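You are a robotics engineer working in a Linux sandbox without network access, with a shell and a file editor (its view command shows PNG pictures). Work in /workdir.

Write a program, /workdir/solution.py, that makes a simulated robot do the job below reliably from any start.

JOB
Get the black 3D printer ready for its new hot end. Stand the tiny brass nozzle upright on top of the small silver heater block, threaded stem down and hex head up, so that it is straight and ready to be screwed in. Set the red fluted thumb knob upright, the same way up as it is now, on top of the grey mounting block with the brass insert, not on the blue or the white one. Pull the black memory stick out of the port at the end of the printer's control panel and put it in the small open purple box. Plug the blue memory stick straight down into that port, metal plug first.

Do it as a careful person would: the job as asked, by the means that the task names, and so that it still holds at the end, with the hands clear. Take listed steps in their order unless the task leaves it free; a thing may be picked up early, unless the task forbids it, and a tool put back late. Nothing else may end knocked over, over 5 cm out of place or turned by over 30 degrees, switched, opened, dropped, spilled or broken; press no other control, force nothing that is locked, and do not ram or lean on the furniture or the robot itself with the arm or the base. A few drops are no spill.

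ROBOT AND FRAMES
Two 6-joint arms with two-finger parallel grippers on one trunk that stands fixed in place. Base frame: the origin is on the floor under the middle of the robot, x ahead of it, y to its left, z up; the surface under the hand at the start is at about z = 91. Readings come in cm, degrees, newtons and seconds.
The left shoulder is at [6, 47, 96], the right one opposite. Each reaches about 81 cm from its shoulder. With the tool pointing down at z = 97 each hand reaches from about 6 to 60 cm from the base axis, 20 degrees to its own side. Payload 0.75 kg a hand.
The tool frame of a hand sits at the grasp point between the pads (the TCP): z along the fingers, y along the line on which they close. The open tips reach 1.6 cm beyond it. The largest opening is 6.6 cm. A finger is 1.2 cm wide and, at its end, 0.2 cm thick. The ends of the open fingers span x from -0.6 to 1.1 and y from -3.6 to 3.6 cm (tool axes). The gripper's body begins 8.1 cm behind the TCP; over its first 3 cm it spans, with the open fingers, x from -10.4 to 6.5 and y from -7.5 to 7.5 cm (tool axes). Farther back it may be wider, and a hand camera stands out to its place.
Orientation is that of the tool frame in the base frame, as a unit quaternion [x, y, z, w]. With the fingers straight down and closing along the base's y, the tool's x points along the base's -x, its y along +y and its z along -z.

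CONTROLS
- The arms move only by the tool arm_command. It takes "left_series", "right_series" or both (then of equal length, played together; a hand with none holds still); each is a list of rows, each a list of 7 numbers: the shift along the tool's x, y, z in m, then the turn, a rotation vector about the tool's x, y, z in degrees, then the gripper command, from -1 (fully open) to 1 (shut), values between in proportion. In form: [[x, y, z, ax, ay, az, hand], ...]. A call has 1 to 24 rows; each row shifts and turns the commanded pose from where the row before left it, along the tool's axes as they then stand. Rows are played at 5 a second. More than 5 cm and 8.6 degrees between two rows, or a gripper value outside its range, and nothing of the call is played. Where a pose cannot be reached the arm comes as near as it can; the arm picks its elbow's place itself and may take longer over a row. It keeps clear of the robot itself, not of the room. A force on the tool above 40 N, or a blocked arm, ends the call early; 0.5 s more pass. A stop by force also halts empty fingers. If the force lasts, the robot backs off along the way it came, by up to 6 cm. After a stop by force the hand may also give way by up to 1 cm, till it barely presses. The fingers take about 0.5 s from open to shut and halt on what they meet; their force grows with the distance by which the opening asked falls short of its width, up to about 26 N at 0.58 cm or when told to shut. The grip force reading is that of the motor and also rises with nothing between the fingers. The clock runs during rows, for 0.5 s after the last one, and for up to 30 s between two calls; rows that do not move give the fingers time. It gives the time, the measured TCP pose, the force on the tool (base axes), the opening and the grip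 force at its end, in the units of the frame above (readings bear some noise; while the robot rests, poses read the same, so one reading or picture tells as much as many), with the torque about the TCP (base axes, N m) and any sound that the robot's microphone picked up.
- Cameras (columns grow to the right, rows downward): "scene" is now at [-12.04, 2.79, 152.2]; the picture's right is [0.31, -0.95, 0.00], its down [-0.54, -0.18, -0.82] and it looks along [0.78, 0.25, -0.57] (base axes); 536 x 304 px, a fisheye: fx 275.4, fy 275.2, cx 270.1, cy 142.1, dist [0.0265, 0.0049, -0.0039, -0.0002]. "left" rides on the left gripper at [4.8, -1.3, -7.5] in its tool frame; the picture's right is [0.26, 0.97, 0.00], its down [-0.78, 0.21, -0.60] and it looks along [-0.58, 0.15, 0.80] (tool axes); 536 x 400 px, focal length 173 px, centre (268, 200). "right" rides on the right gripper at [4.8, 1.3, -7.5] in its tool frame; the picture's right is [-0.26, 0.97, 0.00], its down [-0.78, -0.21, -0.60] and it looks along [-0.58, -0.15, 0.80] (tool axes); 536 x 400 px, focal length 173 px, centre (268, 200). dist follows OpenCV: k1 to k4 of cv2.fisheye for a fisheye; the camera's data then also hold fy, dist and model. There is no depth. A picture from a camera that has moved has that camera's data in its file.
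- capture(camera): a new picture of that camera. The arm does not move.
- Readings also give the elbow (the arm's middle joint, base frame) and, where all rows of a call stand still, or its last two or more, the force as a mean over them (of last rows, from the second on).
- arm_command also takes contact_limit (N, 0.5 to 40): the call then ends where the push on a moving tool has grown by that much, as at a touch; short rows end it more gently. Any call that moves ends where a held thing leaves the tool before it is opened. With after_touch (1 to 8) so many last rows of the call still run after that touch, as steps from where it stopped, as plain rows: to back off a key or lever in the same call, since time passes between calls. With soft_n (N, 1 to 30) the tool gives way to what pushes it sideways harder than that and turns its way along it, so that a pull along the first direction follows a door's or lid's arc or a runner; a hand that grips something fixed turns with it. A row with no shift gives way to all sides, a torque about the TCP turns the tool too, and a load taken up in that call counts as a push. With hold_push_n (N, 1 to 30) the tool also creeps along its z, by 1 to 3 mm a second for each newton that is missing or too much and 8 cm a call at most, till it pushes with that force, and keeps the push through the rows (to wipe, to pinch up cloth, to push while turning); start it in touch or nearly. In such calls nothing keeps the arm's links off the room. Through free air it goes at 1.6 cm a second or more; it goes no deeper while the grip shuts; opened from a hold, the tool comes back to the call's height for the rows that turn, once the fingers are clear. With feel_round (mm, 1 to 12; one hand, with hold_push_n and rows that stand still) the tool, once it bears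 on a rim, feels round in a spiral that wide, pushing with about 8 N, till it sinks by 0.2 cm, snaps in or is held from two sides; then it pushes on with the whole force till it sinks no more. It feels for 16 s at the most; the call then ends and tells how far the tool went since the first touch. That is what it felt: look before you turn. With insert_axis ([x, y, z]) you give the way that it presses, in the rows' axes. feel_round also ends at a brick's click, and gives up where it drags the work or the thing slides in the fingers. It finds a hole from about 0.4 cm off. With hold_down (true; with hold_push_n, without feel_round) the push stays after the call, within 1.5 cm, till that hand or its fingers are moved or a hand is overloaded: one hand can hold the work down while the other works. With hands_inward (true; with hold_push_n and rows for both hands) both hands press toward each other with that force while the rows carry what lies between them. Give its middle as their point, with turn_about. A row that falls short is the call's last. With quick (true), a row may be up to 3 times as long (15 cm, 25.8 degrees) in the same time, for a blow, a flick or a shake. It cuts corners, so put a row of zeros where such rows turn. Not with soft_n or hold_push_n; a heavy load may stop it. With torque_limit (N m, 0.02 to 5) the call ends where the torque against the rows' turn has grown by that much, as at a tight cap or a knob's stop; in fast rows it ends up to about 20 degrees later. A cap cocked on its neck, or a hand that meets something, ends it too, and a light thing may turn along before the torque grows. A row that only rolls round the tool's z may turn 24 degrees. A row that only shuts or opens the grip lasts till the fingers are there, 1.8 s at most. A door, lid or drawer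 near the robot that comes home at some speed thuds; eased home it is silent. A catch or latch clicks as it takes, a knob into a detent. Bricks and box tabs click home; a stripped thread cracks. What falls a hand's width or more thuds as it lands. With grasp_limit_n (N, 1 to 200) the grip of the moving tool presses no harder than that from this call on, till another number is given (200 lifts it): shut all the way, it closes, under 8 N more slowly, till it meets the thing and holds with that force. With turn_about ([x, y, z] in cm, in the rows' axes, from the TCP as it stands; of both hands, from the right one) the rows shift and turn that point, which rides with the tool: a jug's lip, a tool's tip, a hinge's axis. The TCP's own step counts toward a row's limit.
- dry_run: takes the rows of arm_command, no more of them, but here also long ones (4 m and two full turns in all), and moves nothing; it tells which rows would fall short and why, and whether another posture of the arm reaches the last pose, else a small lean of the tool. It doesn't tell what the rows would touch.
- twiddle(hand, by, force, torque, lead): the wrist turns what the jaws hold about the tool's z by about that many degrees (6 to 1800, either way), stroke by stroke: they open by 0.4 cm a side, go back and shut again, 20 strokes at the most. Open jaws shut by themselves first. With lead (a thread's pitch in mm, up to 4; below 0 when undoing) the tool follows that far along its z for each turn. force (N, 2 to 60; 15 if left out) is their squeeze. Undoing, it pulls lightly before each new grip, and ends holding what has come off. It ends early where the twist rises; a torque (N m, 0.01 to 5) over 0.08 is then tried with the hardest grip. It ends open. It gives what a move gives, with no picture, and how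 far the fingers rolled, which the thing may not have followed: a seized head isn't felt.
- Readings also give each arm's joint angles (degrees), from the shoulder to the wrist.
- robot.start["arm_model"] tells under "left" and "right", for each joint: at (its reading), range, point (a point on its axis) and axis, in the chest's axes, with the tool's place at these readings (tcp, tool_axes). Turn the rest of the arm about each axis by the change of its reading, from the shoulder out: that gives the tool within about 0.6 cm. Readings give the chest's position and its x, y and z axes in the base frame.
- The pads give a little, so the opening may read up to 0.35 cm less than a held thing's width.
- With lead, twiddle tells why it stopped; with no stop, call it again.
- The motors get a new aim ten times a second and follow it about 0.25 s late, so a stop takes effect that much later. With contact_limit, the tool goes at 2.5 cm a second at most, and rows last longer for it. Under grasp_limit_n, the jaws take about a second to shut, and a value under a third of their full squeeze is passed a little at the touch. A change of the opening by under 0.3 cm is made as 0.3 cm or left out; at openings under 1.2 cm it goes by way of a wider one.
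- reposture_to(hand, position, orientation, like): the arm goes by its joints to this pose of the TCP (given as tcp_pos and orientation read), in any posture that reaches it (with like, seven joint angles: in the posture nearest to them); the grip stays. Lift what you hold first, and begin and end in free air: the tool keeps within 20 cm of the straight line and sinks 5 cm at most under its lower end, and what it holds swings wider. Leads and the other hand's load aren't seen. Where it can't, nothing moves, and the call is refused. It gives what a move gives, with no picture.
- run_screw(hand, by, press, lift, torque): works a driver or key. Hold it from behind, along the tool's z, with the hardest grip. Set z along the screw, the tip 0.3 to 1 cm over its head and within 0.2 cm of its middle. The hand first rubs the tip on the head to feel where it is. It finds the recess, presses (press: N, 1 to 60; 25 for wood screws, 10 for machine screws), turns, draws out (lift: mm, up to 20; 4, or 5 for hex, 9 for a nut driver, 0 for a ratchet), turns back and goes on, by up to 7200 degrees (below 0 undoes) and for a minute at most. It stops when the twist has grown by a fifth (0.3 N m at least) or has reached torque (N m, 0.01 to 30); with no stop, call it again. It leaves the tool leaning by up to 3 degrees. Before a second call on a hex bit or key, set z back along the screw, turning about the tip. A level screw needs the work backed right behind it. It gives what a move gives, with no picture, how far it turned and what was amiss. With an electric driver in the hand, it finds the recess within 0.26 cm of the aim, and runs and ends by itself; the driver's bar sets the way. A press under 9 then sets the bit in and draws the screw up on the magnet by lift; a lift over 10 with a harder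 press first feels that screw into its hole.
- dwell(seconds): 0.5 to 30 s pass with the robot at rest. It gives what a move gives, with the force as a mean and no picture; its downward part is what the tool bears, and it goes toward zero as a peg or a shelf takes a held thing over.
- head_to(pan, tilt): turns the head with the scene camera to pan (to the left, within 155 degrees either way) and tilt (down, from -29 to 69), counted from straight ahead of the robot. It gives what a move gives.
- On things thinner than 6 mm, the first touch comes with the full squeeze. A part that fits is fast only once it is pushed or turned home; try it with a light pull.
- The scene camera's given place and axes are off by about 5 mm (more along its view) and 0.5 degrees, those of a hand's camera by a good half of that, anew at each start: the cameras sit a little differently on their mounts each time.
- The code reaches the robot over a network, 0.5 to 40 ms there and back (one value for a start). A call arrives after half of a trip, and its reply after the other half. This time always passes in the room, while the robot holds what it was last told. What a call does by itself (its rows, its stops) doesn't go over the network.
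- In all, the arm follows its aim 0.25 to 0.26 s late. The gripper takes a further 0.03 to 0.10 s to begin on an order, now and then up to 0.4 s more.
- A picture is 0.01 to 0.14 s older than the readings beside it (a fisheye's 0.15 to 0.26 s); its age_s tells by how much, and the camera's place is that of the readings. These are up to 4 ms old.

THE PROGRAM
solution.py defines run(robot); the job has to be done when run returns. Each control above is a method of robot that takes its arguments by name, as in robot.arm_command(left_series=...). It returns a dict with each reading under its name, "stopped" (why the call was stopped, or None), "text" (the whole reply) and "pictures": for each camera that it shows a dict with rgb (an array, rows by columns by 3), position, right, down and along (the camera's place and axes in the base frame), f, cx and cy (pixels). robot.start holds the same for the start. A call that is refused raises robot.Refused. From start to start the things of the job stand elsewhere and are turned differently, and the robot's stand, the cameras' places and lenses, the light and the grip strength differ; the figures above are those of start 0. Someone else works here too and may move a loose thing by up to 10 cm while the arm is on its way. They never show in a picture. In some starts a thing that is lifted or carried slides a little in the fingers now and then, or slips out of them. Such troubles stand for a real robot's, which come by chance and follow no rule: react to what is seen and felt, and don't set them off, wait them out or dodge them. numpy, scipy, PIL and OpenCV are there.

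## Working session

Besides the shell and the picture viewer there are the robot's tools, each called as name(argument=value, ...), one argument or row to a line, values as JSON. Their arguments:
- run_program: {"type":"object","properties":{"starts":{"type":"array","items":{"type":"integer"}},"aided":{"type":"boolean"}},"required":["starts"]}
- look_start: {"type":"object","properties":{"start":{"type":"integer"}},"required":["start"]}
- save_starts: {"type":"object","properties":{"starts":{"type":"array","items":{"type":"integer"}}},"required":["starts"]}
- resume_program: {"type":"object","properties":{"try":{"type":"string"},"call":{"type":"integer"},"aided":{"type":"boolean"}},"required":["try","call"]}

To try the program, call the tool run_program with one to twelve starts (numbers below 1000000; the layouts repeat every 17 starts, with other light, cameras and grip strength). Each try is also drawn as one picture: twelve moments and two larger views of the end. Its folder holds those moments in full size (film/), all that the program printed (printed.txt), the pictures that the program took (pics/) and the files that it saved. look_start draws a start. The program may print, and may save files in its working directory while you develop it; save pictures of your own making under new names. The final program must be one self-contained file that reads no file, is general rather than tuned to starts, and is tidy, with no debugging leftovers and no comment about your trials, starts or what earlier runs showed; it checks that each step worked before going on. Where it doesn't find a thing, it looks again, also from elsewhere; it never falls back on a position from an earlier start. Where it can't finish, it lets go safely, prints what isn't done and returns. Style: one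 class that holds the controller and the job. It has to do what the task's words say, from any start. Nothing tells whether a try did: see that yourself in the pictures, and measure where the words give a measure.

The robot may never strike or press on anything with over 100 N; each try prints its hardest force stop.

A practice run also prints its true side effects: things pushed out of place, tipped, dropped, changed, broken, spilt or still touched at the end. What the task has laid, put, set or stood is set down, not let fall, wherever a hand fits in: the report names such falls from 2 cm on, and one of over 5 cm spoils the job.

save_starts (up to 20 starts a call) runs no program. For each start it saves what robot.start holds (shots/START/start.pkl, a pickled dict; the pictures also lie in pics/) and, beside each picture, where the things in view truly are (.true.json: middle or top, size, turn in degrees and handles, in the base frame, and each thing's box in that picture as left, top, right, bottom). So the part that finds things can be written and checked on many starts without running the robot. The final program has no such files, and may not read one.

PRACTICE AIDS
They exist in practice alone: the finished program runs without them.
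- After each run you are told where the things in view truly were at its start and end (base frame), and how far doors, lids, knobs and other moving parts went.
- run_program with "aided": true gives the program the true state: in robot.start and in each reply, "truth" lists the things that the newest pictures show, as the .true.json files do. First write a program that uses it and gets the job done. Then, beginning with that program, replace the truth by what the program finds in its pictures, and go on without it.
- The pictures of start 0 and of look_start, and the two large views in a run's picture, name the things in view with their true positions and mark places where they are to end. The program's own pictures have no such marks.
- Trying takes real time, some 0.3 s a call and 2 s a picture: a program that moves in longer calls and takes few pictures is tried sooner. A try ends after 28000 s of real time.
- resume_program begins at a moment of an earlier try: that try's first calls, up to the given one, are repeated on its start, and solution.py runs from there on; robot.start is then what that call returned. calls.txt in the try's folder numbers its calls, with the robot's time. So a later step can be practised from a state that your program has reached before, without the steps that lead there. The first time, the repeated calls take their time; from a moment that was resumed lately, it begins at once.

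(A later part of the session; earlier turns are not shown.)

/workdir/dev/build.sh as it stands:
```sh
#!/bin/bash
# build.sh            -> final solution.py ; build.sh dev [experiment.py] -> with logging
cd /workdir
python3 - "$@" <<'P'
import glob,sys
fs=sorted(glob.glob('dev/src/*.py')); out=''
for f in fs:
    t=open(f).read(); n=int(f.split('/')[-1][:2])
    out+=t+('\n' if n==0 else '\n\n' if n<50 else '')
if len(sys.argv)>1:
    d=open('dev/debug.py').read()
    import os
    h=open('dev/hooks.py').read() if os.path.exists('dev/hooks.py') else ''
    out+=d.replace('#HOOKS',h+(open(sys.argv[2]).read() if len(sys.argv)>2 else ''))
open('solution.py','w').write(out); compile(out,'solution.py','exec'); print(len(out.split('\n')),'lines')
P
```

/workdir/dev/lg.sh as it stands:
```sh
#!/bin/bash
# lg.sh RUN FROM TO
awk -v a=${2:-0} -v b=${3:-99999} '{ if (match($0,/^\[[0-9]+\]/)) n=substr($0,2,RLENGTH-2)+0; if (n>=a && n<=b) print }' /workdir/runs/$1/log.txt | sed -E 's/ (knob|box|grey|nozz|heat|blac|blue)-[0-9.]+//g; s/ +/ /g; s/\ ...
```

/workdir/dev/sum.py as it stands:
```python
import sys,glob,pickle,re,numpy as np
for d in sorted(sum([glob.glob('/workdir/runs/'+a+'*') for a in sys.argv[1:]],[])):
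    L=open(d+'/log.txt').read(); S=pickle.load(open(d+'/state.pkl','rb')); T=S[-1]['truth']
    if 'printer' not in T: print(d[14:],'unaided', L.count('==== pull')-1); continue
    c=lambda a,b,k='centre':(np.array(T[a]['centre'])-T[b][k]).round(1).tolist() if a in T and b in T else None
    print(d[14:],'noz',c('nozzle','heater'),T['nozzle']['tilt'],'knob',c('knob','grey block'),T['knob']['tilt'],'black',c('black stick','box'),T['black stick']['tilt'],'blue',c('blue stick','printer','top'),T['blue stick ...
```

run_program(
  starts=[106,256,281,247,259,283,275,237,233,294],
  aided=true,
)

```text
start 106: the program ran to its end; ended at 293 s after 184 calls; force stops 0; side effects: none; picture: runs/028_start106/film.png
truly, at the start (base frame, cm): heater block middle [41.8, 9.5, 91.5], turned 21.0 degrees; red fluted knob middle [38.3, 25.0, 92.0], turned 64.0 degrees; grey mounting block middle [56.8, 18.3, 92.0], turned 166.0 degrees; black memory stick middle [46.0, -9.6, 99.1], turned -180.0 degrees; purple project box middle [34.5, 3.3, 92.3], turned 118.0 degrees; blue memory stick middle [45.4, 22.1, 91.4], turned 70.0 degrees; printer one stick port top [46.0, -9.6, 96.5], turned 180.0 degrees; printer one back right levelling wheel middle [48.2, -50.7, 98.0], turned to 0.0 degrees (shut -180.0, open 180.0); printer one print head middle [61.1, -36.9, 122.7], slid to 0.0 (shut -13.0, open 14.0); printer one front right levelling wheel middle [48.2, -25.3, 98.0], turned to 0.0 degrees (shut -180.0, open 180.0); printer one bed middle [61.0, -38.0, 100.1], slid to 0.0 (shut -9.0, open 7.0); printer one gantry middle [67.9, -39.0, 123.1], slid to 16.0 (shut 0.0, open 36.0); blank memory stick middle [58.0, 42.0, 93.6], turned 90.0 degrees
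truly, at the end (base frame, cm): brass nozzle middle [41.8, 9.4, 93.1], turned 72.0 degrees; heater block middle [41.8, 9.5, 91.5], turned 21.0 degrees; red fluted knob middle [56.8, 18.5, 94.0], turned 92.0 degrees; grey mounting block middle [56.8, 18.3, 92.0], turned 166.0 degrees; black memory stick middle [34.7, 3.2, 92.3], turned 116.0 degrees; purple project box middle [34.5, 3.3, 92.3], turned 118.0 degrees; blue memory stick middle [46.1, -9.6, 99.1], turned -180.0 degrees; printer one stick port top [46.0, -9.6, 96.5], turned 180.0 degrees; printer two power button middle [18.3, -72.1, 102.8], slid to -0.0 (shut 0.0, open 0.2); printer one back right levelling wheel middle [48.2, -50.7, 98.0], turned to 0.0 degrees (shut -180.0, open 180.0); printer one front right levelling wheel middle [48.2, -25.3, 98.0], turned to 0.0 degrees (shut -180.0, open 180.0); printer two mode dial middle [3.5, -72.7, 104.0], turned to -0.0 degrees (shut 0.0, open 240.0); printer two start button middle [-2.0, -72.6, 103.2], slid to -0.0 (shut 0.0, open 0.2); blank memory stick middle [58.0, 42.0, 93.6], turned 90.0 degrees; printer two stop button middle [-6.0, -71.8, 102.6], slid to -0.0 (shut 0.0, open 0.2); printer one bed middle [61.0, -38.0, 100.1], slid to 0.0 (shut -9.0, open 7.0)
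truly, parts that move: printer one back right levelling wheel turns from -180 (shut) to 180 (open) degrees: 0 at the start, 0 to 0 on the way, 0 at the end; printer one print head slides from -130 (shut) to 140 (open) mm: 0 at the start, 0 to 0 on the way, 0 at the end; printer one front right levelling wheel turns from -180 (shut) to 180 (open) degrees: 0 at the start, 0 to 0 on the way, 0 at the end; printer one bed slides from -90 (shut) to 70 (open) mm: 0 at the start, 0 to 0 on the way, 0 at the end; printer one gantry slides from 0 (shut) to 360 (open) mm: 160 at the start, 160 to 160 on the way, 160 at the end; printer two power button slides from 0 (shut) to 2 (open) mm: -0 at the start, -0 to -0 on the way, -0 at the end; printer two mode dial turns from 0 (shut) to 240 (open) degrees: -0 at the start, -0 to -0 on the way, -0 at the end; printer two start button slides from 0 (shut) to 2 (open) mm: -0 at the start, -0 to -0 on the way, -0 at the end
The printer is ready.
calls 184 pics 42 clock 293 real 420 cpu 30

start 256: the program ran to its end; ended at 337 s after 216 calls; force stops 0; side effects: none; picture: runs/028_start256/film.png
truly, at the start (base frame, cm): heater block middle [59.7, 16.2, 91.5], turned -158.0 degrees; red fluted knob middle [33.7, 6.0, 92.0], turned -127.0 degrees; grey mounting block middle [56.8, 25.9, 92.0], turned 41.0 degrees; black memory stick middle [46.0, -9.6, 99.1], turned -180.0 degrees; purple project box middle [34.4, -3.8, 92.3], turned 136.0 degrees; blue memory stick middle [45.4, 22.1, 91.4], turned 70.0 degrees; printer one stick port top [46.0, -9.6, 96.5], turned 180.0 degrees; printer one front right levelling wheel middle [48.2, -25.3, 98.0], turned to 0.0 degrees (shut -180.0, open 180.0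); printer one mode dial middle [63.0, -7.2, 95.5], turned to -0.0 degrees (shut 0.0, open 240.0); printer one print head middle [61.1, -36.9, 122.7], slid to 0.0 (shut -13.0, open 14.0)
truly, at the end (base frame, cm): brass nozzle middle [59.5, 16.1, 93.1], turned -95.0 degrees; heater block middle [59.7, 16.2, 91.5], turned -158.0 degrees; red fluted knob middle [56.9, 25.9, 94.0], turned -30.0 degrees; grey mounting block middle [56.8, 25.9, 92.0], turned 40.0 degrees; black memory stick middle [34.9, -3.9, 92.3], turned -30.0 degrees; purple project box middle [34.5, -3.8, 92.3], turned 136.0 degrees; blue memory stick middle [46.1, -9.6, 99.1], turned 180.0 degrees; printer one stick port top [46.0, -9.6, 96.5], turned 180.0 degrees; printer two power button middle [18.3, -72.1, 102.8], slid to -0.0 (shut 0.0, open 0.2); printer one back right levelling wheel middle [48.2, -50.7, 98.0], turned to 0.0 degrees (shut -180.0, open 180.0); printer one front right levelling wheel middle [48.2, -25.3, 98.0], turned to 0.0 degrees (shut -180.0, open 180.0); printer two mode dial middle [3.5, -72.7, 104.0], turned to -0.0 degrees (shut 0.0, open 240.0); printer two start button middle [-2.0, -72.6, 103.2], slid to -0.0 (shut 0.0, open 0.2); printer two stop button middle [-6.0, -71.8, 102.6], slid to -0.0 (shut 0.0, open 0.2); blank memory stick middle [58.0, 42.0, 93.6], turned 90.0 degrees; printer one bed middle [61.0, -38.0, 100.1], slid to 0.0 (shut -9.0, open 7.0)
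truly, parts that move: printer one front right levelling wheel turns from -180 (shut) to 180 (open) degrees: 0 at the start, 0 to 0 on the way, 0 at the end; printer one mode dial turns from 0 (shut) to 240 (open) degrees: -0 at the start, -0 to -0 on the way, -0 at the end; printer one print head slides from -130 (shut) to 140 (open) mm: 0 at the start, 0 to 0 on the way, 0 at the end; printer two power button slides from 0 (shut) to 2 (open) mm: -0 at the start, -0 to -0 on the way, -0 at the end; printer one back right levelling wheel turns from -180 (shut) to 180 (open) degrees: 0 at the start, 0 to 0 on the way, 0 at the end; printer two mode dial turns from 0 (shut) to 240 (open) degrees: -0 at the start, -0 to -0 on the way, -0 at the end; printer two start button slides from 0 (shut) to 2 (open) mm: -0 at the start, -0 to -0 on the way, -0 at the end; printer two stop button slides from 0 (shut) to 2 (open) mm: -0 at the start, -0 to -0 on the way, -0 at the end
The printer is ready.
calls 216 pics 45 clock 337 real 478 cpu 29

start 281: the program ran to its end; ended at 303 s after 177 calls; force stops 0; side effects: none; picture: runs/028_start281/film.png
truly, at the start (base frame, cm): heater block middle [52.9, 7.7, 91.5], turned -17.0 degrees; red fluted knob middle [38.2, 11.8, 92.0], turned 120.0 degrees; grey mounting block middle [59.6, -0.5, 92.0], turned -6.0 degrees; black memory stick middle [51.0, -14.6, 99.1], turned -180.0 degrees; purple project box middle [38.9, -18.7, 92.3], turned -26.0 degrees; blue memory stick middle [50.4, 17.1, 91.4], turned 70.0 degrees; printer one stick port top [51.0, -14.6, 96.5], turned 180.0 degrees; printer one front right levelling wheel middle [53.2, -30.3, 98.0], turned to 0.0 degrees (shut -180.0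, open 180.0)
truly, at the end (base frame, cm): red fluted knob middle [59.6, -0.6, 94.0], turned 45.0 degrees; grey mounting block middle [59.7, -0.4, 92.0], turned -5.0 degrees; black memory stick middle [39.2, -18.8, 92.3], turned -31.0 degrees; purple project box middle [38.9, -18.7, 92.3], turned -27.0 degrees; blue memory stick middle [51.0, -14.6, 99.1], turned -179.0 degrees; printer one stick port top [51.0, -14.6, 96.5], turned 180.0 degrees; printer two power button middle [23.3, -77.1, 102.8], slid to -0.0 (shut 0.0, open 0.2); printer one back right levelling wheel middle [53.2, -55.7, 98.0], turned to 0.0 degrees (shut -180.0, open 180.0); printer one front right levelling wheel middle [53.2, -30.3, 98.0], turned to 0.0 degrees (shut -180.0, open 180.0); printer two mode dial middle [8.5, -77.7, 104.0], turned to -0.0 degrees (shut 0.0, open 240.0); printer two start button middle [3.0, -77.6, 103.2], slid to -0.0 (shut 0.0, open 0.2)
truly, parts that move: printer one front right levelling wheel turns from -180 (shut) to 180 (open) degrees: 0 at the start, 0 to 0 on the way, 0 at the end; printer one back right levelling wheel turns from -180 (shut) to 180 (open) degrees: 0 at the start, 0 to 0 on the way, 0 at the end; printer two power button slides from 0 (shut) to 2 (open) mm: -0 at the start, -0 to -0 on the way, -0 at the end; printer two mode dial turns from 0 (shut) to 240 (open) degrees: -0 at the start, -0 to -0 on the way, -0 at the end; printer two start button slides from 0 (shut) to 2 (open) mm: -0 at the start, -0 to -0 on the way, -0 at the end; printer one mode dial turns from 0 (shut) to 240 (open) degrees: -0 at the start, -0 to -0 on the way, -0 at the end; printer one bed slides from -90 (shut) to 70 (open) mm: 0 at the start, 0 to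 0 on the way, 0 at the end; printer one print head slides from -130 (shut) to 140 (open) mm: 0 at the start, 0 to 0 on the way, 0 at the end
The printer is ready.
calls 177 pics 39 clock 303 real 413 cpu 24

start 247: the program ran to its end; ended at 340 s after 211 calls; force stops 0; side effects: none; picture: runs/028_start247/film.png
truly, at the start (base frame, cm): heater block middle [52.9, 7.7, 91.5], turned -17.0 degrees; red fluted knob middle [38.2, 11.8, 92.0], turned 120.0 degrees; grey mounting block middle [59.6, -0.5, 92.0], turned -6.0 degrees; black memory stick middle [51.0, -14.6, 99.1], turned -180.0 degrees; purple project box middle [38.9, -18.7, 92.3], turned -26.0 degrees; blue memory stick middle [50.4, 17.1, 91.4], turned 70.0 degrees; printer one stick port top [51.0, -14.6, 96.5], turned -180.0 degrees; printer one front right levelling wheel middle [53.2, -30.3, 98.0], turned to 0.0 degrees (shut -180.0, open 180.0)
truly, at the end (base frame, cm): red fluted knob middle [59.8, -0.6, 94.0], turned 72.0 degrees; grey mounting block middle [59.6, -0.5, 92.0], turned -6.0 degrees; black memory stick middle [39.0, -18.7, 92.3], turned -26.0 degrees; purple project box middle [38.9, -18.7, 92.3], turned -26.0 degrees; blue memory stick middle [51.1, -14.6, 99.1], turned -180.0 degrees; printer one stick port top [51.0, -14.6, 96.5], turned -180.0 degrees; printer two power button middle [23.3, -77.0, 102.8], slid to -0.0 (shut 0.0, open 0.2); printer one back right levelling wheel middle [53.2, -55.7, 98.0], turned to 0.0 degrees (shut -180.0, open 180.0); printer one front right levelling wheel middle [53.2, -30.3, 98.0], turned to 0.0 degrees (shut -180.0, open 180.0); printer two mode dial middle [8.5, -77.7, 104.0], turned to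 -0.0 degrees (shut 0.0, open 240.0); printer two start button middle [3.0, -77.6, 103.2], slid to -0.0 (shut 0.0, open 0.2); printer two stop button middle [-1.0, -76.8, 102.6], slid to -0.0 (shut 0.0, open 0.2); blank memory stick middle [63.0, 37.0, 93.6], turned 90.0 degrees
truly, parts that move: printer one front right levelling wheel turns from -180 (shut) to 180 (open) degrees: 0 at the start, 0 to 0 on the way, 0 at the end; printer two power button slides from 0 (shut) to 2 (open) mm: -0 at the start, -0 to -0 on the way, -0 at the end; printer two mode dial turns from 0 (shut) to 240 (open) degrees: -0 at the start, -0 to -0 on the way, -0 at the end; printer two start button slides from 0 (shut) to 2 (open) mm: -0 at the start, -0 to -0 on the way, -0 at the end; printer two stop button slides from 0 (shut) to 2 (open) mm: -0 at the start, -0 to -0 on the way, -0 at the end; printer one back right levelling wheel turns from -180 (shut) to 180 (open) degrees: 0 at the start, 0 to 0 on the way, 0 at the end; printer one mode dial turns from 0 (shut) to 240 (open) degrees: -0 at the start, -0 to -0 on the way, -0 at the end; printer one bed slides from -90 (shut) to 70 (open) mm: 0 at the start, 0 to 0 on the way, 0 at the end
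The printer is ready.
calls 211 pics 43 clock 340 real 463 cpu 28

start 259: the program ran to its end; ended at 274 s after 166 calls; force stops 0; side effects: none; picture: runs/028_start259/film.png
truly, at the start (base frame, cm): heater block middle [41.8, 9.5, 91.5], turned 21.0 degrees; red fluted knob middle [38.3, 25.0, 92.0], turned 64.0 degrees; grey mounting block middle [56.8, 18.3, 92.0], turned 166.0 degrees; black memory stick middle [46.0, -9.6, 99.1], turned -180.0 degrees; purple project box middle [34.5, 3.3, 92.3], turned 118.0 degrees; blue memory stick middle [45.4, 22.1, 91.4], turned 70.0 degrees; printer one stick port top [46.0, -9.6, 96.5], turned 180.0 degrees; printer one back right levelling wheel middle [48.2, -50.7, 98.0], turned to 0.0 degrees (shut -180.0, open 180.0); printer two power button middle [18.3, -72.1, 102.8], slid to -0.0 (shut 0.0, open 0.2); printer one print head middle [61.1, -36.9, 122.7], slid to 0.0 (shut -13.0, open 14.0); printer one front right levelling wheel middle [48.2, -25.3, 98.0], turned to 0.0 degrees (shut -180.0, open 180.0); printer one bed middle [61.0, -38.0, 100.1], slid to 0.0 (shut -9.0, open 7.0); printer one gantry middle [67.9, -39.0, 123.1], slid to 16.0 (shut 0.0, open 36.0); printer two start button middle [-2.0, -72.6, 103.2], slid to -0.0 (shut 0.0, open 0.2); blank memory stick middle [58.0, 42.0, 93.6], turned 90.0 degrees
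truly, at the end (base frame, cm): brass nozzle middle [41.7, 9.6, 93.1], turned 91.0 degrees; heater block middle [41.8, 9.4, 91.5], turned 21.0 degrees; red fluted knob middle [57.1, 18.4, 94.0], turned 77.0 degrees; grey mounting block middle [56.8, 18.3, 92.0], turned 166.0 degrees; black memory stick middle [34.2, 3.7, 91.8], turned -165.0 degrees; purple project box middle [34.5, 3.3, 92.3], turned 118.0 degrees; blue memory stick middle [46.0, -9.6, 99.1], turned -180.0 degrees; printer one stick port top [46.0, -9.6, 96.5], turned 180.0 degrees; printer two power button middle [18.3, -72.1, 102.8], slid to -0.0 (shut 0.0, open 0.2); printer one back right levelling wheel middle [48.2, -50.7, 98.0], turned to 0.0 degrees (shut -180.0, open 180.0); printer one front right levelling wheel middle [48.2, -25.3, 98.0], turned to 0.0 degrees (shut -180.0, open 180.0); printer two mode dial middle [3.5, -72.7, 104.0], turned to -0.0 degrees (shut 0.0, open 240.0); printer two start button middle [-2.0, -72.6, 103.2], slid to -0.0 (shut 0.0, open 0.2); blank memory stick middle [58.0, 42.0, 93.6], turned 90.0 degrees; printer two stop button middle [-6.0, -71.8, 102.6], slid to -0.0 (shut 0.0, open 0.2); printer one bed middle [61.0, -38.0, 100.1], slid to 0.0 (shut -9.0, open 7.0)
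truly, parts that move: printer one back right levelling wheel turns from -180 (shut) to 180 (open) degrees: 0 at the start, 0 to 0 on the way, 0 at the end; printer two power button slides from 0 (shut) to 2 (open) mm: -0 at the start, -0 to -0 on the way, -0 at the end; printer one print head slides from -130 (shut) to 140 (open) mm: 0 at the start, 0 to 0 on the way, 0 at the end; printer one front right levelling wheel turns from -180 (shut) to 180 (open) degrees: 0 at the start, 0 to 0 on the way, 0 at the end; printer one bed slides from -90 (shut) to 70 (open) mm: 0 at the start, 0 to 0 on the way, 0 at the end; printer one gantry slides from 0 (shut) to 360 (open) mm: 160 at the start, 160 to 160 on the way, 160 at the end; printer two start button slides from 0 (shut) to 2 (open) mm: -0 at the start, -0 to -0 on the way, -0 at the end; printer two stop button slides from 0 (shut) to 2 (open) mm: -0 at the start, -0 to -0 on the way, -0 at the end
The printer is ready.
calls 166 pics 42 clock 274 real 380 cpu 31

start 283: the program ran to its end; ended at 276 s after 165 calls; force stops 0; side effects: none; picture: runs/028_start283/film.png
truly, at the start (base frame, cm): heater block middle [60.7, -16.7, 91.5], turned 11.0 degrees; red fluted knob middle [57.5, 5.8, 92.0], turned 129.0 degrees; grey mounting block middle [64.4, -6.7, 92.0], turned 130.0 degrees; black memory stick middle [51.0, -24.6, 99.1], turned -180.0 degrees; purple project box middle [38.2, -32.4, 92.3], turned 82.0 degrees; blue memory stick middle [50.4, 7.1, 91.4], turned 70.0 degrees; printer one stick port top [51.0, -24.6, 96.5], turned 180.0 degrees; printer one front right levelling wheel middle [53.2, -40.3, 98.0], turned to 0.0 degrees (shut -180.0, open 180.0);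 ball bearing middle [63.0, 35.0, 91.3], turned 90.0 degrees; orange gearbox gear middle [63.0, 60.0, 91.6], turned 90.0 degrees; printer one mode dial middle [68.0, -22.2, 95.5], turned to -0.0 degrees (shut 0.0, open 240.0); blank memory stick middle [63.0, 27.0, 93.6], turned 90.0 degrees
truly, at the end (base frame, cm): heater block middle [60.7, -16.7, 91.5], turned 11.0 degrees; red fluted knob middle [64.5, -6.6, 94.0], turned 134.0 degrees; grey mounting block middle [64.4, -6.7, 92.0], turned 130.0 degrees; black memory stick middle [38.2, -32.6, 92.3], turned -97.0 degrees; purple project box middle [38.1, -32.6, 92.3], turned 82.0 degrees; blue memory stick middle [51.0, -24.5, 99.1], turned -177.0 degrees; printer one stick port top [51.0, -24.6, 96.5], turned 180.0 degrees; printer one front right levelling wheel middle [53.2, -40.3, 98.0], turned to 0.0 degrees (shut -180.0, open 180.0); printer one back right levelling wheel middle [53.2, -65.7, 98.0], turned to 0.0 degrees (shut -180.0, open 180.0)
truly, parts that move: printer one front right levelling wheel turns from -180 (shut) to 180 (open) degrees: 0 at the start, 0 to 0 on the way, 0 at the end; printer one mode dial turns from 0 (shut) to 240 (open) degrees: -0 at the start, -0 to -0 on the way, -0 at the end; printer one bed slides from -90 (shut) to 70 (open) mm: 0 at the start, 0 to 0 on the way, 0 at the end; printer one front left levelling wheel turns from -180 (shut) to 180 (open) degrees: 0 at the start, 0 to 0 on the way, 0 at the end; printer one print head slides from -130 (shut) to 140 (open) mm: 0 at the start, 0 to 0 on the way, 0 at the end; printer one stop button slides from 0 (shut) to 2 (open) mm: -0 at the start, -0 to -0 on the way, -0 at the end; printer one start button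 slides from 0 (shut) to 2 (open) mm: -0 at the start, -0 to -0 on the way, -0 at the end; printer one power button slides from 0 (shut) to 2 (open) mm: -0 at the start, -0 to -0 on the way, -0 at the end
The printer is ready.
calls 165 pics 41 clock 276 real 382 cpu 28

start 275: the program ran to its end; ended at 327 s after 192 calls; force stops 0; side effects: none; picture: runs/028_start275/film.png
truly, at the start (base frame, cm): brass nozzle middle [35.6, 5.9, 92.0], turned 160.0 degrees; heater block middle [43.9, -0.3, 91.5], turned -98.0 degrees; red fluted knob middle [45.6, 6.7, 92.0], turned -146.0 degrees; grey mounting block middle [58.8, 3.3, 92.0], turned -104.0 degrees; black memory stick middle [46.0, -9.6, 99.1], turned -180.0 degrees; purple project box middle [37.5, -8.0, 92.3], turned -163.0 degrees; blue memory stick middle [45.4, 22.1, 91.4], turned 70.0 degrees; printer one stick port top [46.0, -9.6, 96.5], turned 180.0 degrees; printer one front right levelling wheel middle [48.2, -25.3, 98.0], turned to 0.0 degrees (shut -180.0, open 180.0); printer one mode dial middle [63.0, -7.2, 95.5], turned to -0.0 degrees (shut 0.0, open 240.0); printer one print head middle [61.1, -36.9, 122.7], slid to 0.0 (shut -13.0, open 14.0); blank memory stick middle [58.0, 42.0, 93.6], turned 90.0 degrees
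truly, at the end (base frame, cm): red fluted knob middle [58.8, 3.2, 94.0], turned -143.0 degrees; grey mounting block middle [58.8, 3.3, 92.0], turned -104.0 degrees; black memory stick middle [38.5, -7.8, 92.3], turned 13.0 degrees; purple project box middle [37.9, -7.9, 92.3], turned -163.0 degrees; blue memory stick middle [46.1, -9.6, 99.1], turned -180.0 degrees; printer one stick port top [46.0, -9.6, 96.5], turned 180.0 degrees; printer two power button middle [18.3, -72.1, 102.8], slid to -0.0 (shut 0.0, open 0.2); printer one back right levelling wheel middle [48.2, -50.7, 98.0], turned to 0.0 degrees (shut -180.0, open 180.0); printer two mode dial middle [3.5, -72.7, 104.0], turned to -0.0 degrees (shut 0.0, open 240.0); printer one front right levelling wheel middle [48.2, -25.3, 98.0], turned to 0.0 degrees (shut -180.0, open 180.0); printer two start button middle [-2.0, -72.6, 103.2], slid to -0.0 (shut 0.0, open 0.2); blank memory stick middle [58.0, 42.0, 93.6], turned 90.0 degrees; printer one bed middle [61.0, -38.0, 100.1], slid to 0.0 (shut -9.0, open 7.0); printer one print head middle [61.1, -36.9, 122.7], slid to 0.0 (shut -13.0, open 14.0)
truly, parts that move: printer one front right levelling wheel turns from -180 (shut) to 180 (open) degrees: 0 at the start, 0 to 0 on the way, 0 at the end; printer one mode dial turns from 0 (shut) to 240 (open) degrees: -0 at the start, -0 to -0 on the way, -0 at the end; printer one print head slides from -130 (shut) to 140 (open) mm: 0 at the start, 0 to 0 on the way, 0 at the end; printer two power button slides from 0 (shut) to 2 (open) mm: -0 at the start, -0 to -0 on the way, -0 at the end; printer two mode dial turns from 0 (shut) to 240 (open) degrees: -0 at the start, -0 to -0 on the way, -0 at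 the end; printer two start button slides from 0 (shut) to 2 (open) mm: -0 at the start, -0 to -0 on the way, -0 at the end; printer two stop button slides from 0 (shut) to 2 (open) mm: -0 at the start, -0 to -0 on the way, -0 at the end; printer one bed slides from -90 (shut) to 70 (open) mm: 0 at the start, 0 to 0 on the way, 0 at the end
The printer is ready.
calls 192 pics 41 clock 327 real 454 cpu 35

start 237: the program ran to its end; ended at 303 s after 175 calls; force stops 0; side effects: none; picture: runs/028_start237/film.png
truly, at the start (base frame, cm): heater block middle [47.6, 2.1, 91.5], turned -81.0 degrees; red fluted knob middle [36.6, 20.5, 92.0], turned -38.0 degrees; grey mounting block middle [64.4, 18.0, 92.0], turned -167.0 degrees; black memory stick middle [46.0, -9.6, 99.1], turned -180.0 degrees; purple project box middle [34.2, -11.5, 92.3], turned 43.0 degrees; blue memory stick middle [45.4, 22.1, 91.4], turned 70.0 degrees; printer one stick port top [46.0, -9.6, 96.5], turned 180.0 degrees; printer one front right levelling wheel middle [48.2, -25.3, 98.0], turned to 0.0 degrees (shut -180.0, open 180.0); printer one mode dial middle [63.0, -7.2, 95.5], turned to -0.0 degrees (shut 0.0, open 240.0); printer one print head middle [61.1, -36.9, 122.7], slid to 0.0 (shut -13.0, open 14.0)
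truly, at the end (base frame, cm): brass nozzle middle [47.7, 2.0, 93.1], turned 2.0 degrees; heater block middle [47.6, 2.1, 91.5], turned -81.0 degrees; red fluted knob middle [64.3, 17.9, 94.0], turned 33.0 degrees; grey mounting block middle [64.4, 18.0, 92.0], turned -167.0 degrees; black memory stick middle [34.5, -11.3, 92.3], turned 31.0 degrees; purple project box middle [34.2, -11.5, 92.3], turned 43.0 degrees; blue memory stick middle [46.0, -9.6, 99.1], turned 180.0 degrees; printer one stick port top [46.0, -9.6, 96.5], turned 180.0 degrees; printer two power button middle [18.3, -72.1, 102.8], slid to -0.0 (shut 0.0, open 0.2); printer one back right levelling wheel middle [48.2, -50.7, 98.0], turned to 0.0 degrees (shut -180.0, open 180.0); printer one front right levelling wheel middle [48.2, -25.3, 98.0], turned to 0.0 degrees (shut -180.0, open 180.0); printer two mode dial middle [3.5, -72.7, 104.0], turned to -0.0 degrees (shut 0.0, open 240.0); printer two start button middle [-2.0, -72.6, 103.2], slid to -0.0 (shut 0.0, open 0.2); blank memory stick middle [58.0, 42.0, 93.6], turned 90.0 degrees; printer two stop button middle [-6.0, -71.8, 102.6], slid to -0.0 (shut 0.0, open 0.2); printer one bed middle [61.0, -38.0, 100.1], slid to 0.0 (shut -9.0, open 7.0)
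truly, parts that move: printer one front right levelling wheel turns from -180 (shut) to 180 (open) degrees: 0 at the start, 0 to 0 on the way, 0 at the end; printer one mode dial turns from 0 (shut) to 240 (open) degrees: -0 at the start, -0 to -0 on the way, -0 at the end; printer one print head slides from -130 (shut) to 140 (open) mm: 0 at the start, 0 to 0 on the way, 0 at the end; printer two power button slides from 0 (shut) to 2 (open) mm: -0 at the start, -0 to -0 on the way, -0 at the end; printer two mode dial turns from 0 (shut) to 240 (open) degrees: -0 at the start, -0 to -0 on the way, -0 at the end; printer two start button slides from 0 (shut) to 2 (open) mm: -0 at the start, -0 to -0 on the way, -0 at the end; printer two stop button slides from 0 (shut) to 2 (open) mm: -0 at the start, -0 to -0 on the way, -0 at the end; printer one bed slides from -90 (shut) to 70 (open) mm: 0 at the start, 0 to 0 on the way, 0 at the end
The printer is ready.
calls 175 pics 43 clock 303 real 420 cpu 32

start 233: the program ran to its end; ended at 291 s after 169 calls; force stops 0; side effects: none; picture: runs/028_start233/film.png
truly, at the start (base frame, cm): heater block middle [59.6, 16.7, 91.5], turned 87.0 degrees; red fluted knob middle [32.5, 21.4, 92.0], turned -15.0 degrees; grey mounting block middle [53.4, 21.7, 92.0], turned -143.0 degrees; black memory stick middle [46.0, -9.6, 99.1], turned -180.0 degrees; purple project box middle [32.9, -10.2, 92.3], turned -106.0 degrees; blue memory stick middle [45.4, 22.1, 91.4], turned 70.0 degrees; printer one stick port top [46.0, -9.6, 96.5], turned 180.0 degrees; printer one back right levelling wheel middle [48.2, -50.7, 98.0], turned to 0.0 degrees (shut -180.0, open 180.0); printer two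 power button middle [18.3, -72.1, 102.8], slid to -0.0 (shut 0.0, open 0.2); printer one front right levelling wheel middle [48.2, -25.3, 98.0], turned to 0.0 degrees (shut -180.0, open 180.0); printer one print head middle [61.1, -36.9, 122.7], slid to 0.0 (shut -13.0, open 14.0); printer one bed middle [61.0, -38.0, 100.1], slid to 0.0 (shut -9.0, open 7.0); printer one gantry middle [67.9, -39.0, 123.1], slid to 16.0 (shut 0.0, open 36.0); blank memory stick middle [58.0, 42.0, 93.6], turned 90.0 degrees
truly, at the end (base frame, cm): red fluted knob middle [53.5, 21.7, 94.0], turned 68.0 degrees; grey mounting block middle [53.4, 21.7, 92.0], turned -143.0 degrees; black memory stick middle [32.7, -10.5, 92.3], turned -106.0 degrees; purple project box middle [32.9, -10.2, 92.3], turned -106.0 degrees; blue memory stick middle [45.9, -9.6, 99.1], turned -173.0 degrees; printer one stick port top [46.0, -9.6, 96.5], turned 180.0 degrees; printer two power button middle [18.3, -72.1, 102.8], slid to -0.0 (shut 0.0, open 0.2); printer one back right levelling wheel middle [48.2, -50.7, 98.0], turned to 0.0 degrees (shut -180.0, open 180.0); printer one front right levelling wheel middle [48.2, -25.3, 98.0], turned to 0.0 degrees (shut -180.0, open 180.0); printer two mode dial middle [3.5, -72.7, 104.0], turned to -0.0 degrees (shut 0.0, open 240.0); printer two start button middle [-2.0, -72.6, 103.2], slid to -0.0 (shut 0.0, open 0.2); blank memory stick middle [58.0, 42.0, 93.6], turned 90.0 degrees; printer two stop button middle [-6.0, -71.8, 102.6], slid to -0.0 (shut 0.0, open 0.2); printer one bed middle [61.0, -38.0, 100.1], slid to 0.0 (shut -9.0, open 7.0); printer one print head middle [61.1, -36.9, 122.7], slid to 0.0 (shut -13.0, open 14.0)
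truly, parts that move: printer one back right levelling wheel turns from -180 (shut) to 180 (open) degrees: 0 at the start, 0 to 0 on the way, 0 at the end; printer two power button slides from 0 (shut) to 2 (open) mm: -0 at the start, -0 to -0 on the way, -0 at the end; printer one front right levelling wheel turns from -180 (shut) to 180 (open) degrees: 0 at the start, 0 to 0 on the way, 0 at the end; printer one print head slides from -130 (shut) to 140 (open) mm: 0 at the start, 0 to 0 on the way, 0 at the end; printer one bed slides from -90 (shut) to 70 (open) mm: 0 at the start, 0 to 0 on the way, 0 at the end; printer one gantry slides from 0 (shut) to 360 (open) mm: 160 at the start, 160 to 160 on the way, 160 at the end; printer two mode dial turns from 0 (shut) to 240 (open) degrees: -0 at the start, -0 to -0 on the way, -0 at the end; printer two start button slides from 0 (shut) to 2 (open) mm: -0 at the start, -0 to -0 on the way, -0 at the end
The printer is ready.
calls 169 pics 43 clock 291 real 400 cpu 33

start 294: the program ran to its end; ended at 421 s after 291 calls; force stops 0; side effects: none; picture: runs/028_start294/film.png
truly, at the start (base frame, cm): brass nozzle middle [36.0, -14.8, 92.0], turned -170.0 degrees; heater block middle [65.9, -27.0, 91.5], turned -36.0 degrees; red fluted knob middle [40.5, -5.3, 92.0], turned 122.0 degrees; grey mounting block middle [64.0, -11.1, 92.0], turned -99.0 degrees; black memory stick middle [51.0, -34.6, 99.1], turned -180.0 degrees; purple project box middle [39.4, -34.7, 92.3], turned 54.0 degrees; blue memory stick middle [50.4, -2.9, 91.4], turned 70.0 degrees; printer one stick port top [51.0, -34.6, 96.5], turned 180.0 degrees; printer one front right levelling wheel middle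 [53.2, -50.3, 98.0], turned to 0.0 degrees (shut -180.0, open 180.0); orange gearbox gear middle [63.0, 50.0, 91.6], turned 90.0 degrees; printer one mode dial middle [68.0, -32.2, 95.5], turned to -0.0 degrees (shut 0.0, open 240.0); blue gearbox gear middle [63.0, 58.0, 91.6], turned 90.0 degrees
truly, at the end (base frame, cm): heater block middle [65.9, -27.0, 91.5], turned -36.0 degrees; red fluted knob middle [64.1, -11.0, 94.0], turned 97.0 degrees; grey mounting block middle [64.0, -11.1, 92.0], turned -99.0 degrees; black memory stick middle [39.1, -35.0, 92.3], turned -125.0 degrees; purple project box middle [39.3, -34.8, 92.3], turned 54.0 degrees; blue memory stick middle [51.1, -34.6, 99.1], turned -179.0 degrees; printer one stick port top [51.0, -34.6, 96.5], turned 180.0 degrees; printer one front right levelling wheel middle [53.2, -50.3, 98.0], turned to 0.0 degrees (shut -180.0, open 180.0); printer one stop button middle [58.5, -31.3, 94.1], slid to -0.0 (shut 0.0, open 0.2)
truly, parts that move: printer one front right levelling wheel turns from -180 (shut) to 180 (open) degrees: 0 at the start, 0 to 0 on the way, 0 at the end; printer one mode dial turns from 0 (shut) to 240 (open) degrees: -0 at the start, -0 to -0 on the way, -0 at the end; printer one bed slides from -90 (shut) to 70 (open) mm: 0 at the start, 0 to 0 on the way, 0 at the end; printer one front left levelling wheel turns from -180 (shut) to 180 (open) degrees: 0 at the start, 0 to 0 on the way, 0 at the end; printer one print head slides from -130 (shut) to 140 (open) mm: 0 at the start, 0 to 0 on the way, 0 at the end; printer one stop button slides from 0 (shut) to 2 (open) mm: -0 at the start, -0 to -0 on the way, -0 at the end; printer one start button slides from 0 (shut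) to 2 (open) mm: -0 at the start, -0 to -0 on the way, -0 at the end; printer one power button slides from 0 (shut) to 2 (open) mm: -0 at the start, -0 to -0 on the way, -0 at the end
Trouble: the plug does not go into the port.
The printer is ready.
calls 291 pics 54 clock 421 real 568 cpu 27
```

```bash
cd /workdir; cp -r dev/src dev/bak6; python3 dev/sum.py 028 | cut -c1-230; W=170 bash dev/lg.sh 028_start294 130 300 | grep -v "^ \|view\|sank\|Traceback\|^$\|settled" | head -50
```

```text
028_start106 noz [0.0, -0.1, 1.6] 0 knob [0.0, 0.2, 2.0] 0 black [0.2, -0.1, 0.0] 90 blue [0.1, 0.0, 2.6] 2 -180.0 rim 2 trouble 0
028_start233 noz [0.1, 0.1, 1.6] 0 knob [0.1, 0.0, 2.0] 0 black [-0.2, -0.3, 0.0] 90 blue [-0.1, 0.0, 2.6] 1 -173.0 rim 0 trouble 0
028_start237 noz [0.1, -0.1, 1.6] 0 knob [-0.1, -0.1, 2.0] 0 black [0.3, 0.2, 0.0] 90 blue [0.0, 0.0, 2.6] 1 180.0 rim 0 trouble 0
028_start247 noz [-0.1, 0.0, 1.6] 0 knob [0.2, -0.1, 2.0] 0 black [0.1, 0.0, 0.0] 90 blue [0.1, 0.0, 2.6] 2 -180.0 rim 2 trouble 0
028_start256 noz [-0.2, -0.1, 1.6] 0 knob [0.1, 0.0, 2.0] 0 black [0.4, -0.1, 0.0] 90 blue [0.1, 0.0, 2.6] 3 180.0 rim 3 trouble 0
028_start259 noz [-0.1, 0.2, 1.6] 0 knob [0.3, 0.1, 2.0] 0 black [-0.3, 0.4, -0.5] 90 blue [0.0, 0.0, 2.6] 0 -180.0 rim 0 trouble 0
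028_start275 noz [0.0, -0.1, 1.6] 0 knob [0.0, -0.1, 2.0] 0 black [0.6, 0.1, 0.0] 90 blue [0.1, 0.0, 2.6] 2 -180.0 rim 2 trouble 0
028_start281 noz [-0.3, -0.1, 1.6] 0 knob [-0.1, -0.2, 2.0] 0 black [0.3, -0.1, 0.0] 90 blue [0.0, 0.0, 2.6] 2 -179.0 rim 0 trouble 0
028_start283 noz [0.0, 0.0, 1.6] 0 knob [0.1, 0.1, 2.0] 0 black [0.1, 0.0, 0.0] 90 blue [0.0, 0.1, 2.6] 2 -177.0 rim 0 trouble 0
028_start294 noz [0.3, 0.2, 1.6] 0 knob [0.1, 0.1, 2.0] 0 black [-0.2, -0.2, 0.0] 90 blue [0.1, 0.0, 2.6] 3 -179.0 rim 8 trouble 1
[133] glided [0.25 0.09 -0.28 0.07 0.27 -0.07] tip [44.27 7.71 105.24] F [-25.8, 8.9, -2.6] w 3.59 
[134] ==== insert
[137] load True slid [0.09 0.1 0.08 -0.11 0.54 0.16] err [0.07 -0.08 0.25] tilt 1.3 2
[139] load True slid [-0.01 -0.03 0.02 0.22 -0.19 -0.07] err [0.07 -0.06 0.3] tilt 4.0 4
[139] port (array([0.33, -0.16, 0.02]), array([0.01, 0.07, 0.]))
[148] landed [-0. 0.07 1.27] aim [-0.1 0.04]
[149] load True slid [-0.02 0. -0.01 -0.03 -0.19 0.07] err [0.2 -0.11 0.3] tilt 1.2 1
[149] foot True before [0.01 0.06 1.28] after [0.19 0.03 1.] axis [-3.3 -0.82] (array([0.1, -0.1, 3.6]), 1)
[149] ==== pull
[160] landed [-0.07 0.03 1.14] aim [-0.18 0.05]
[161] load True slid [0.09 -0. -0.02 0.23 1.29 -0.] err [0.19 -0.09 0.17] tilt 0.9 3
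[161] foot True before [-0.17 0.01 1.14] after [-0.04 -0.02 0.99] axis [-1.1 0.64] (array([0. , -0.1, 3.6]), 3)
[161] ==== pull
[172] landed [0.03 -0.12 1.07] aim [-0.17 0.08]
[173] load True slid [0.02 0.03 -0.02 0.05 0.49 0.1] err [0.22 -0.12 0.1] tilt 0.2 3
[173] foot True before [0.01 -0.11 1.08] after [0.05 -0.12 1.] axis [-0.65 0.22] (array([0.1, -0.2, 3.6]), 3)
[173] ==== pull
[185] landed [-0.08 0.13 0.94] aim [-0.18 0.15]
[186] load True slid [0.03 -0.03 -0.02 0.14 0.38 0.] err [0.31 -0.14 -0.03] tilt 0.1 4
[186] foot True before [-0.11 0.08 0.95] after [-0.16 0.08 1.01] axis [0.73 -0.14] (array([-0.1, 0. , 3.6]), 4)
[186] ==== pull
[197] landed [0.02 0.17 1.03] aim [-0.12 0.14]
[198] load True slid [0.01 0.01 -0.03 -0.08 0.33 0.13] err [0.3 -0.15 0.07] tilt 0.4 2
[198] foot True before [-0. 0.17 1.05] after [0.13 0.16 0.99] axis [-2.28 0.11] (array([0. , 0.1, 3.6]), 2)
[198] ==== pull
[212] landed [-0.05 -0.03 0.94] aim [-0.17 0.1]
[213] load True slid [0.02 -0.02 -0.02 0.17 0.51 0.01] err [0.26 -0.2 -0.02] tilt 0.7 5
[213] foot True before [-0.09 -0.05 0.96] after [-0.14 -0.05 1.01] axis [1.2 -0.41] (array([0. , -0.1, 3.6]), 5)
[213] ==== pull
[227] landed [0.17 0.3 1.06] aim [-0.12 0.15]
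[228] load True slid [0.04 0.03 -0.01 -0.26 0.54 0.17] err [0.31 -0.13 0.09] tilt 0.9 3
[228] foot True before [0.12 0.32 1.07] after [0.17 0.32 1.] axis [-1.36 -0.67] (array([0.1, 0.2, 3.6]), 3)
[228] ==== pull
[240] landed [-0.08 -0.13 1.03] aim [-0.18 0.05]
[241] load True slid [0. -0.02 -0.02 0.12 0.21 0.01] err [0.26 -0.18 0.08] tilt 0.3 4
[241] foot True before [-0.07 -0.16 1.06] after [-0.04 -0.17 1.] axis [-0.05 0.16] (array([0. , -0.2, 3.6]), 4)
[241] ==== pull
[246] PRINT Trouble: the plug does not go into the port.
RuntimeError: the plug does not go into the port
[246] ==== plug
[246] ==== insert
[248] load True slid [0.04 0.03 -0.03 -0.07 0.84 0.07] err [0.16 -0.13 0.03] tilt 0.9 4
[250] load True slid [0. -0.01 -0.04 0.1 0.42 0.04] err [0.23 -0.2 -0.01] tilt 2.7 2
[250] port (array([0.31, -0.19, 0.02]), array([-0.01, 0.05, 0.]))
[265] landed [0.09 0.04 0.05] aim [-0.12 0.02]
[265] ==== push_home
[271] load True slid [0.2 -0.03 -0.03 0.12 2.23 0.02] err [0.32 -0.18 0.06] tilt 2.9 5
[271] straighten tail [0.29 0.08 0.05] blue stick c[51.2, -34.6, 99.1] tilt 5 yaw -179.0 z[96.5, 101.8]
[276] straightened tail [0.09 0.02 0.01] tip [51.66 -34.86 100.21] F [7.4, 1.4, 10.6] w 0.78 blue stick c[51.1, -34.6, 99.1] tilt 3 yaw -179.0 z[96.5, 101.8]
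[278] truth: blue stick c[51.1, -34.6, 99.1] tilt 3 yaw -179.0 z[96.5, 101.8]
```

```bash
cd /workdir; bash dev/build.sh; md5sum solution.py; grep -n "truth\|open(\|pickle\|import " solution.py; awk 'length>120' solution.py | wc -l
```

```text
1951 lines
03a0652b252eb637fdc72a26c59a89b0  solution.py
5:import functools
6:import itertools
7:from types import SimpleNamespace
9:import cv2
10:import numpy as np
11:from scipy.spatial import ConvexHull
12:from scipy.spatial.transform import Rotation
0
```

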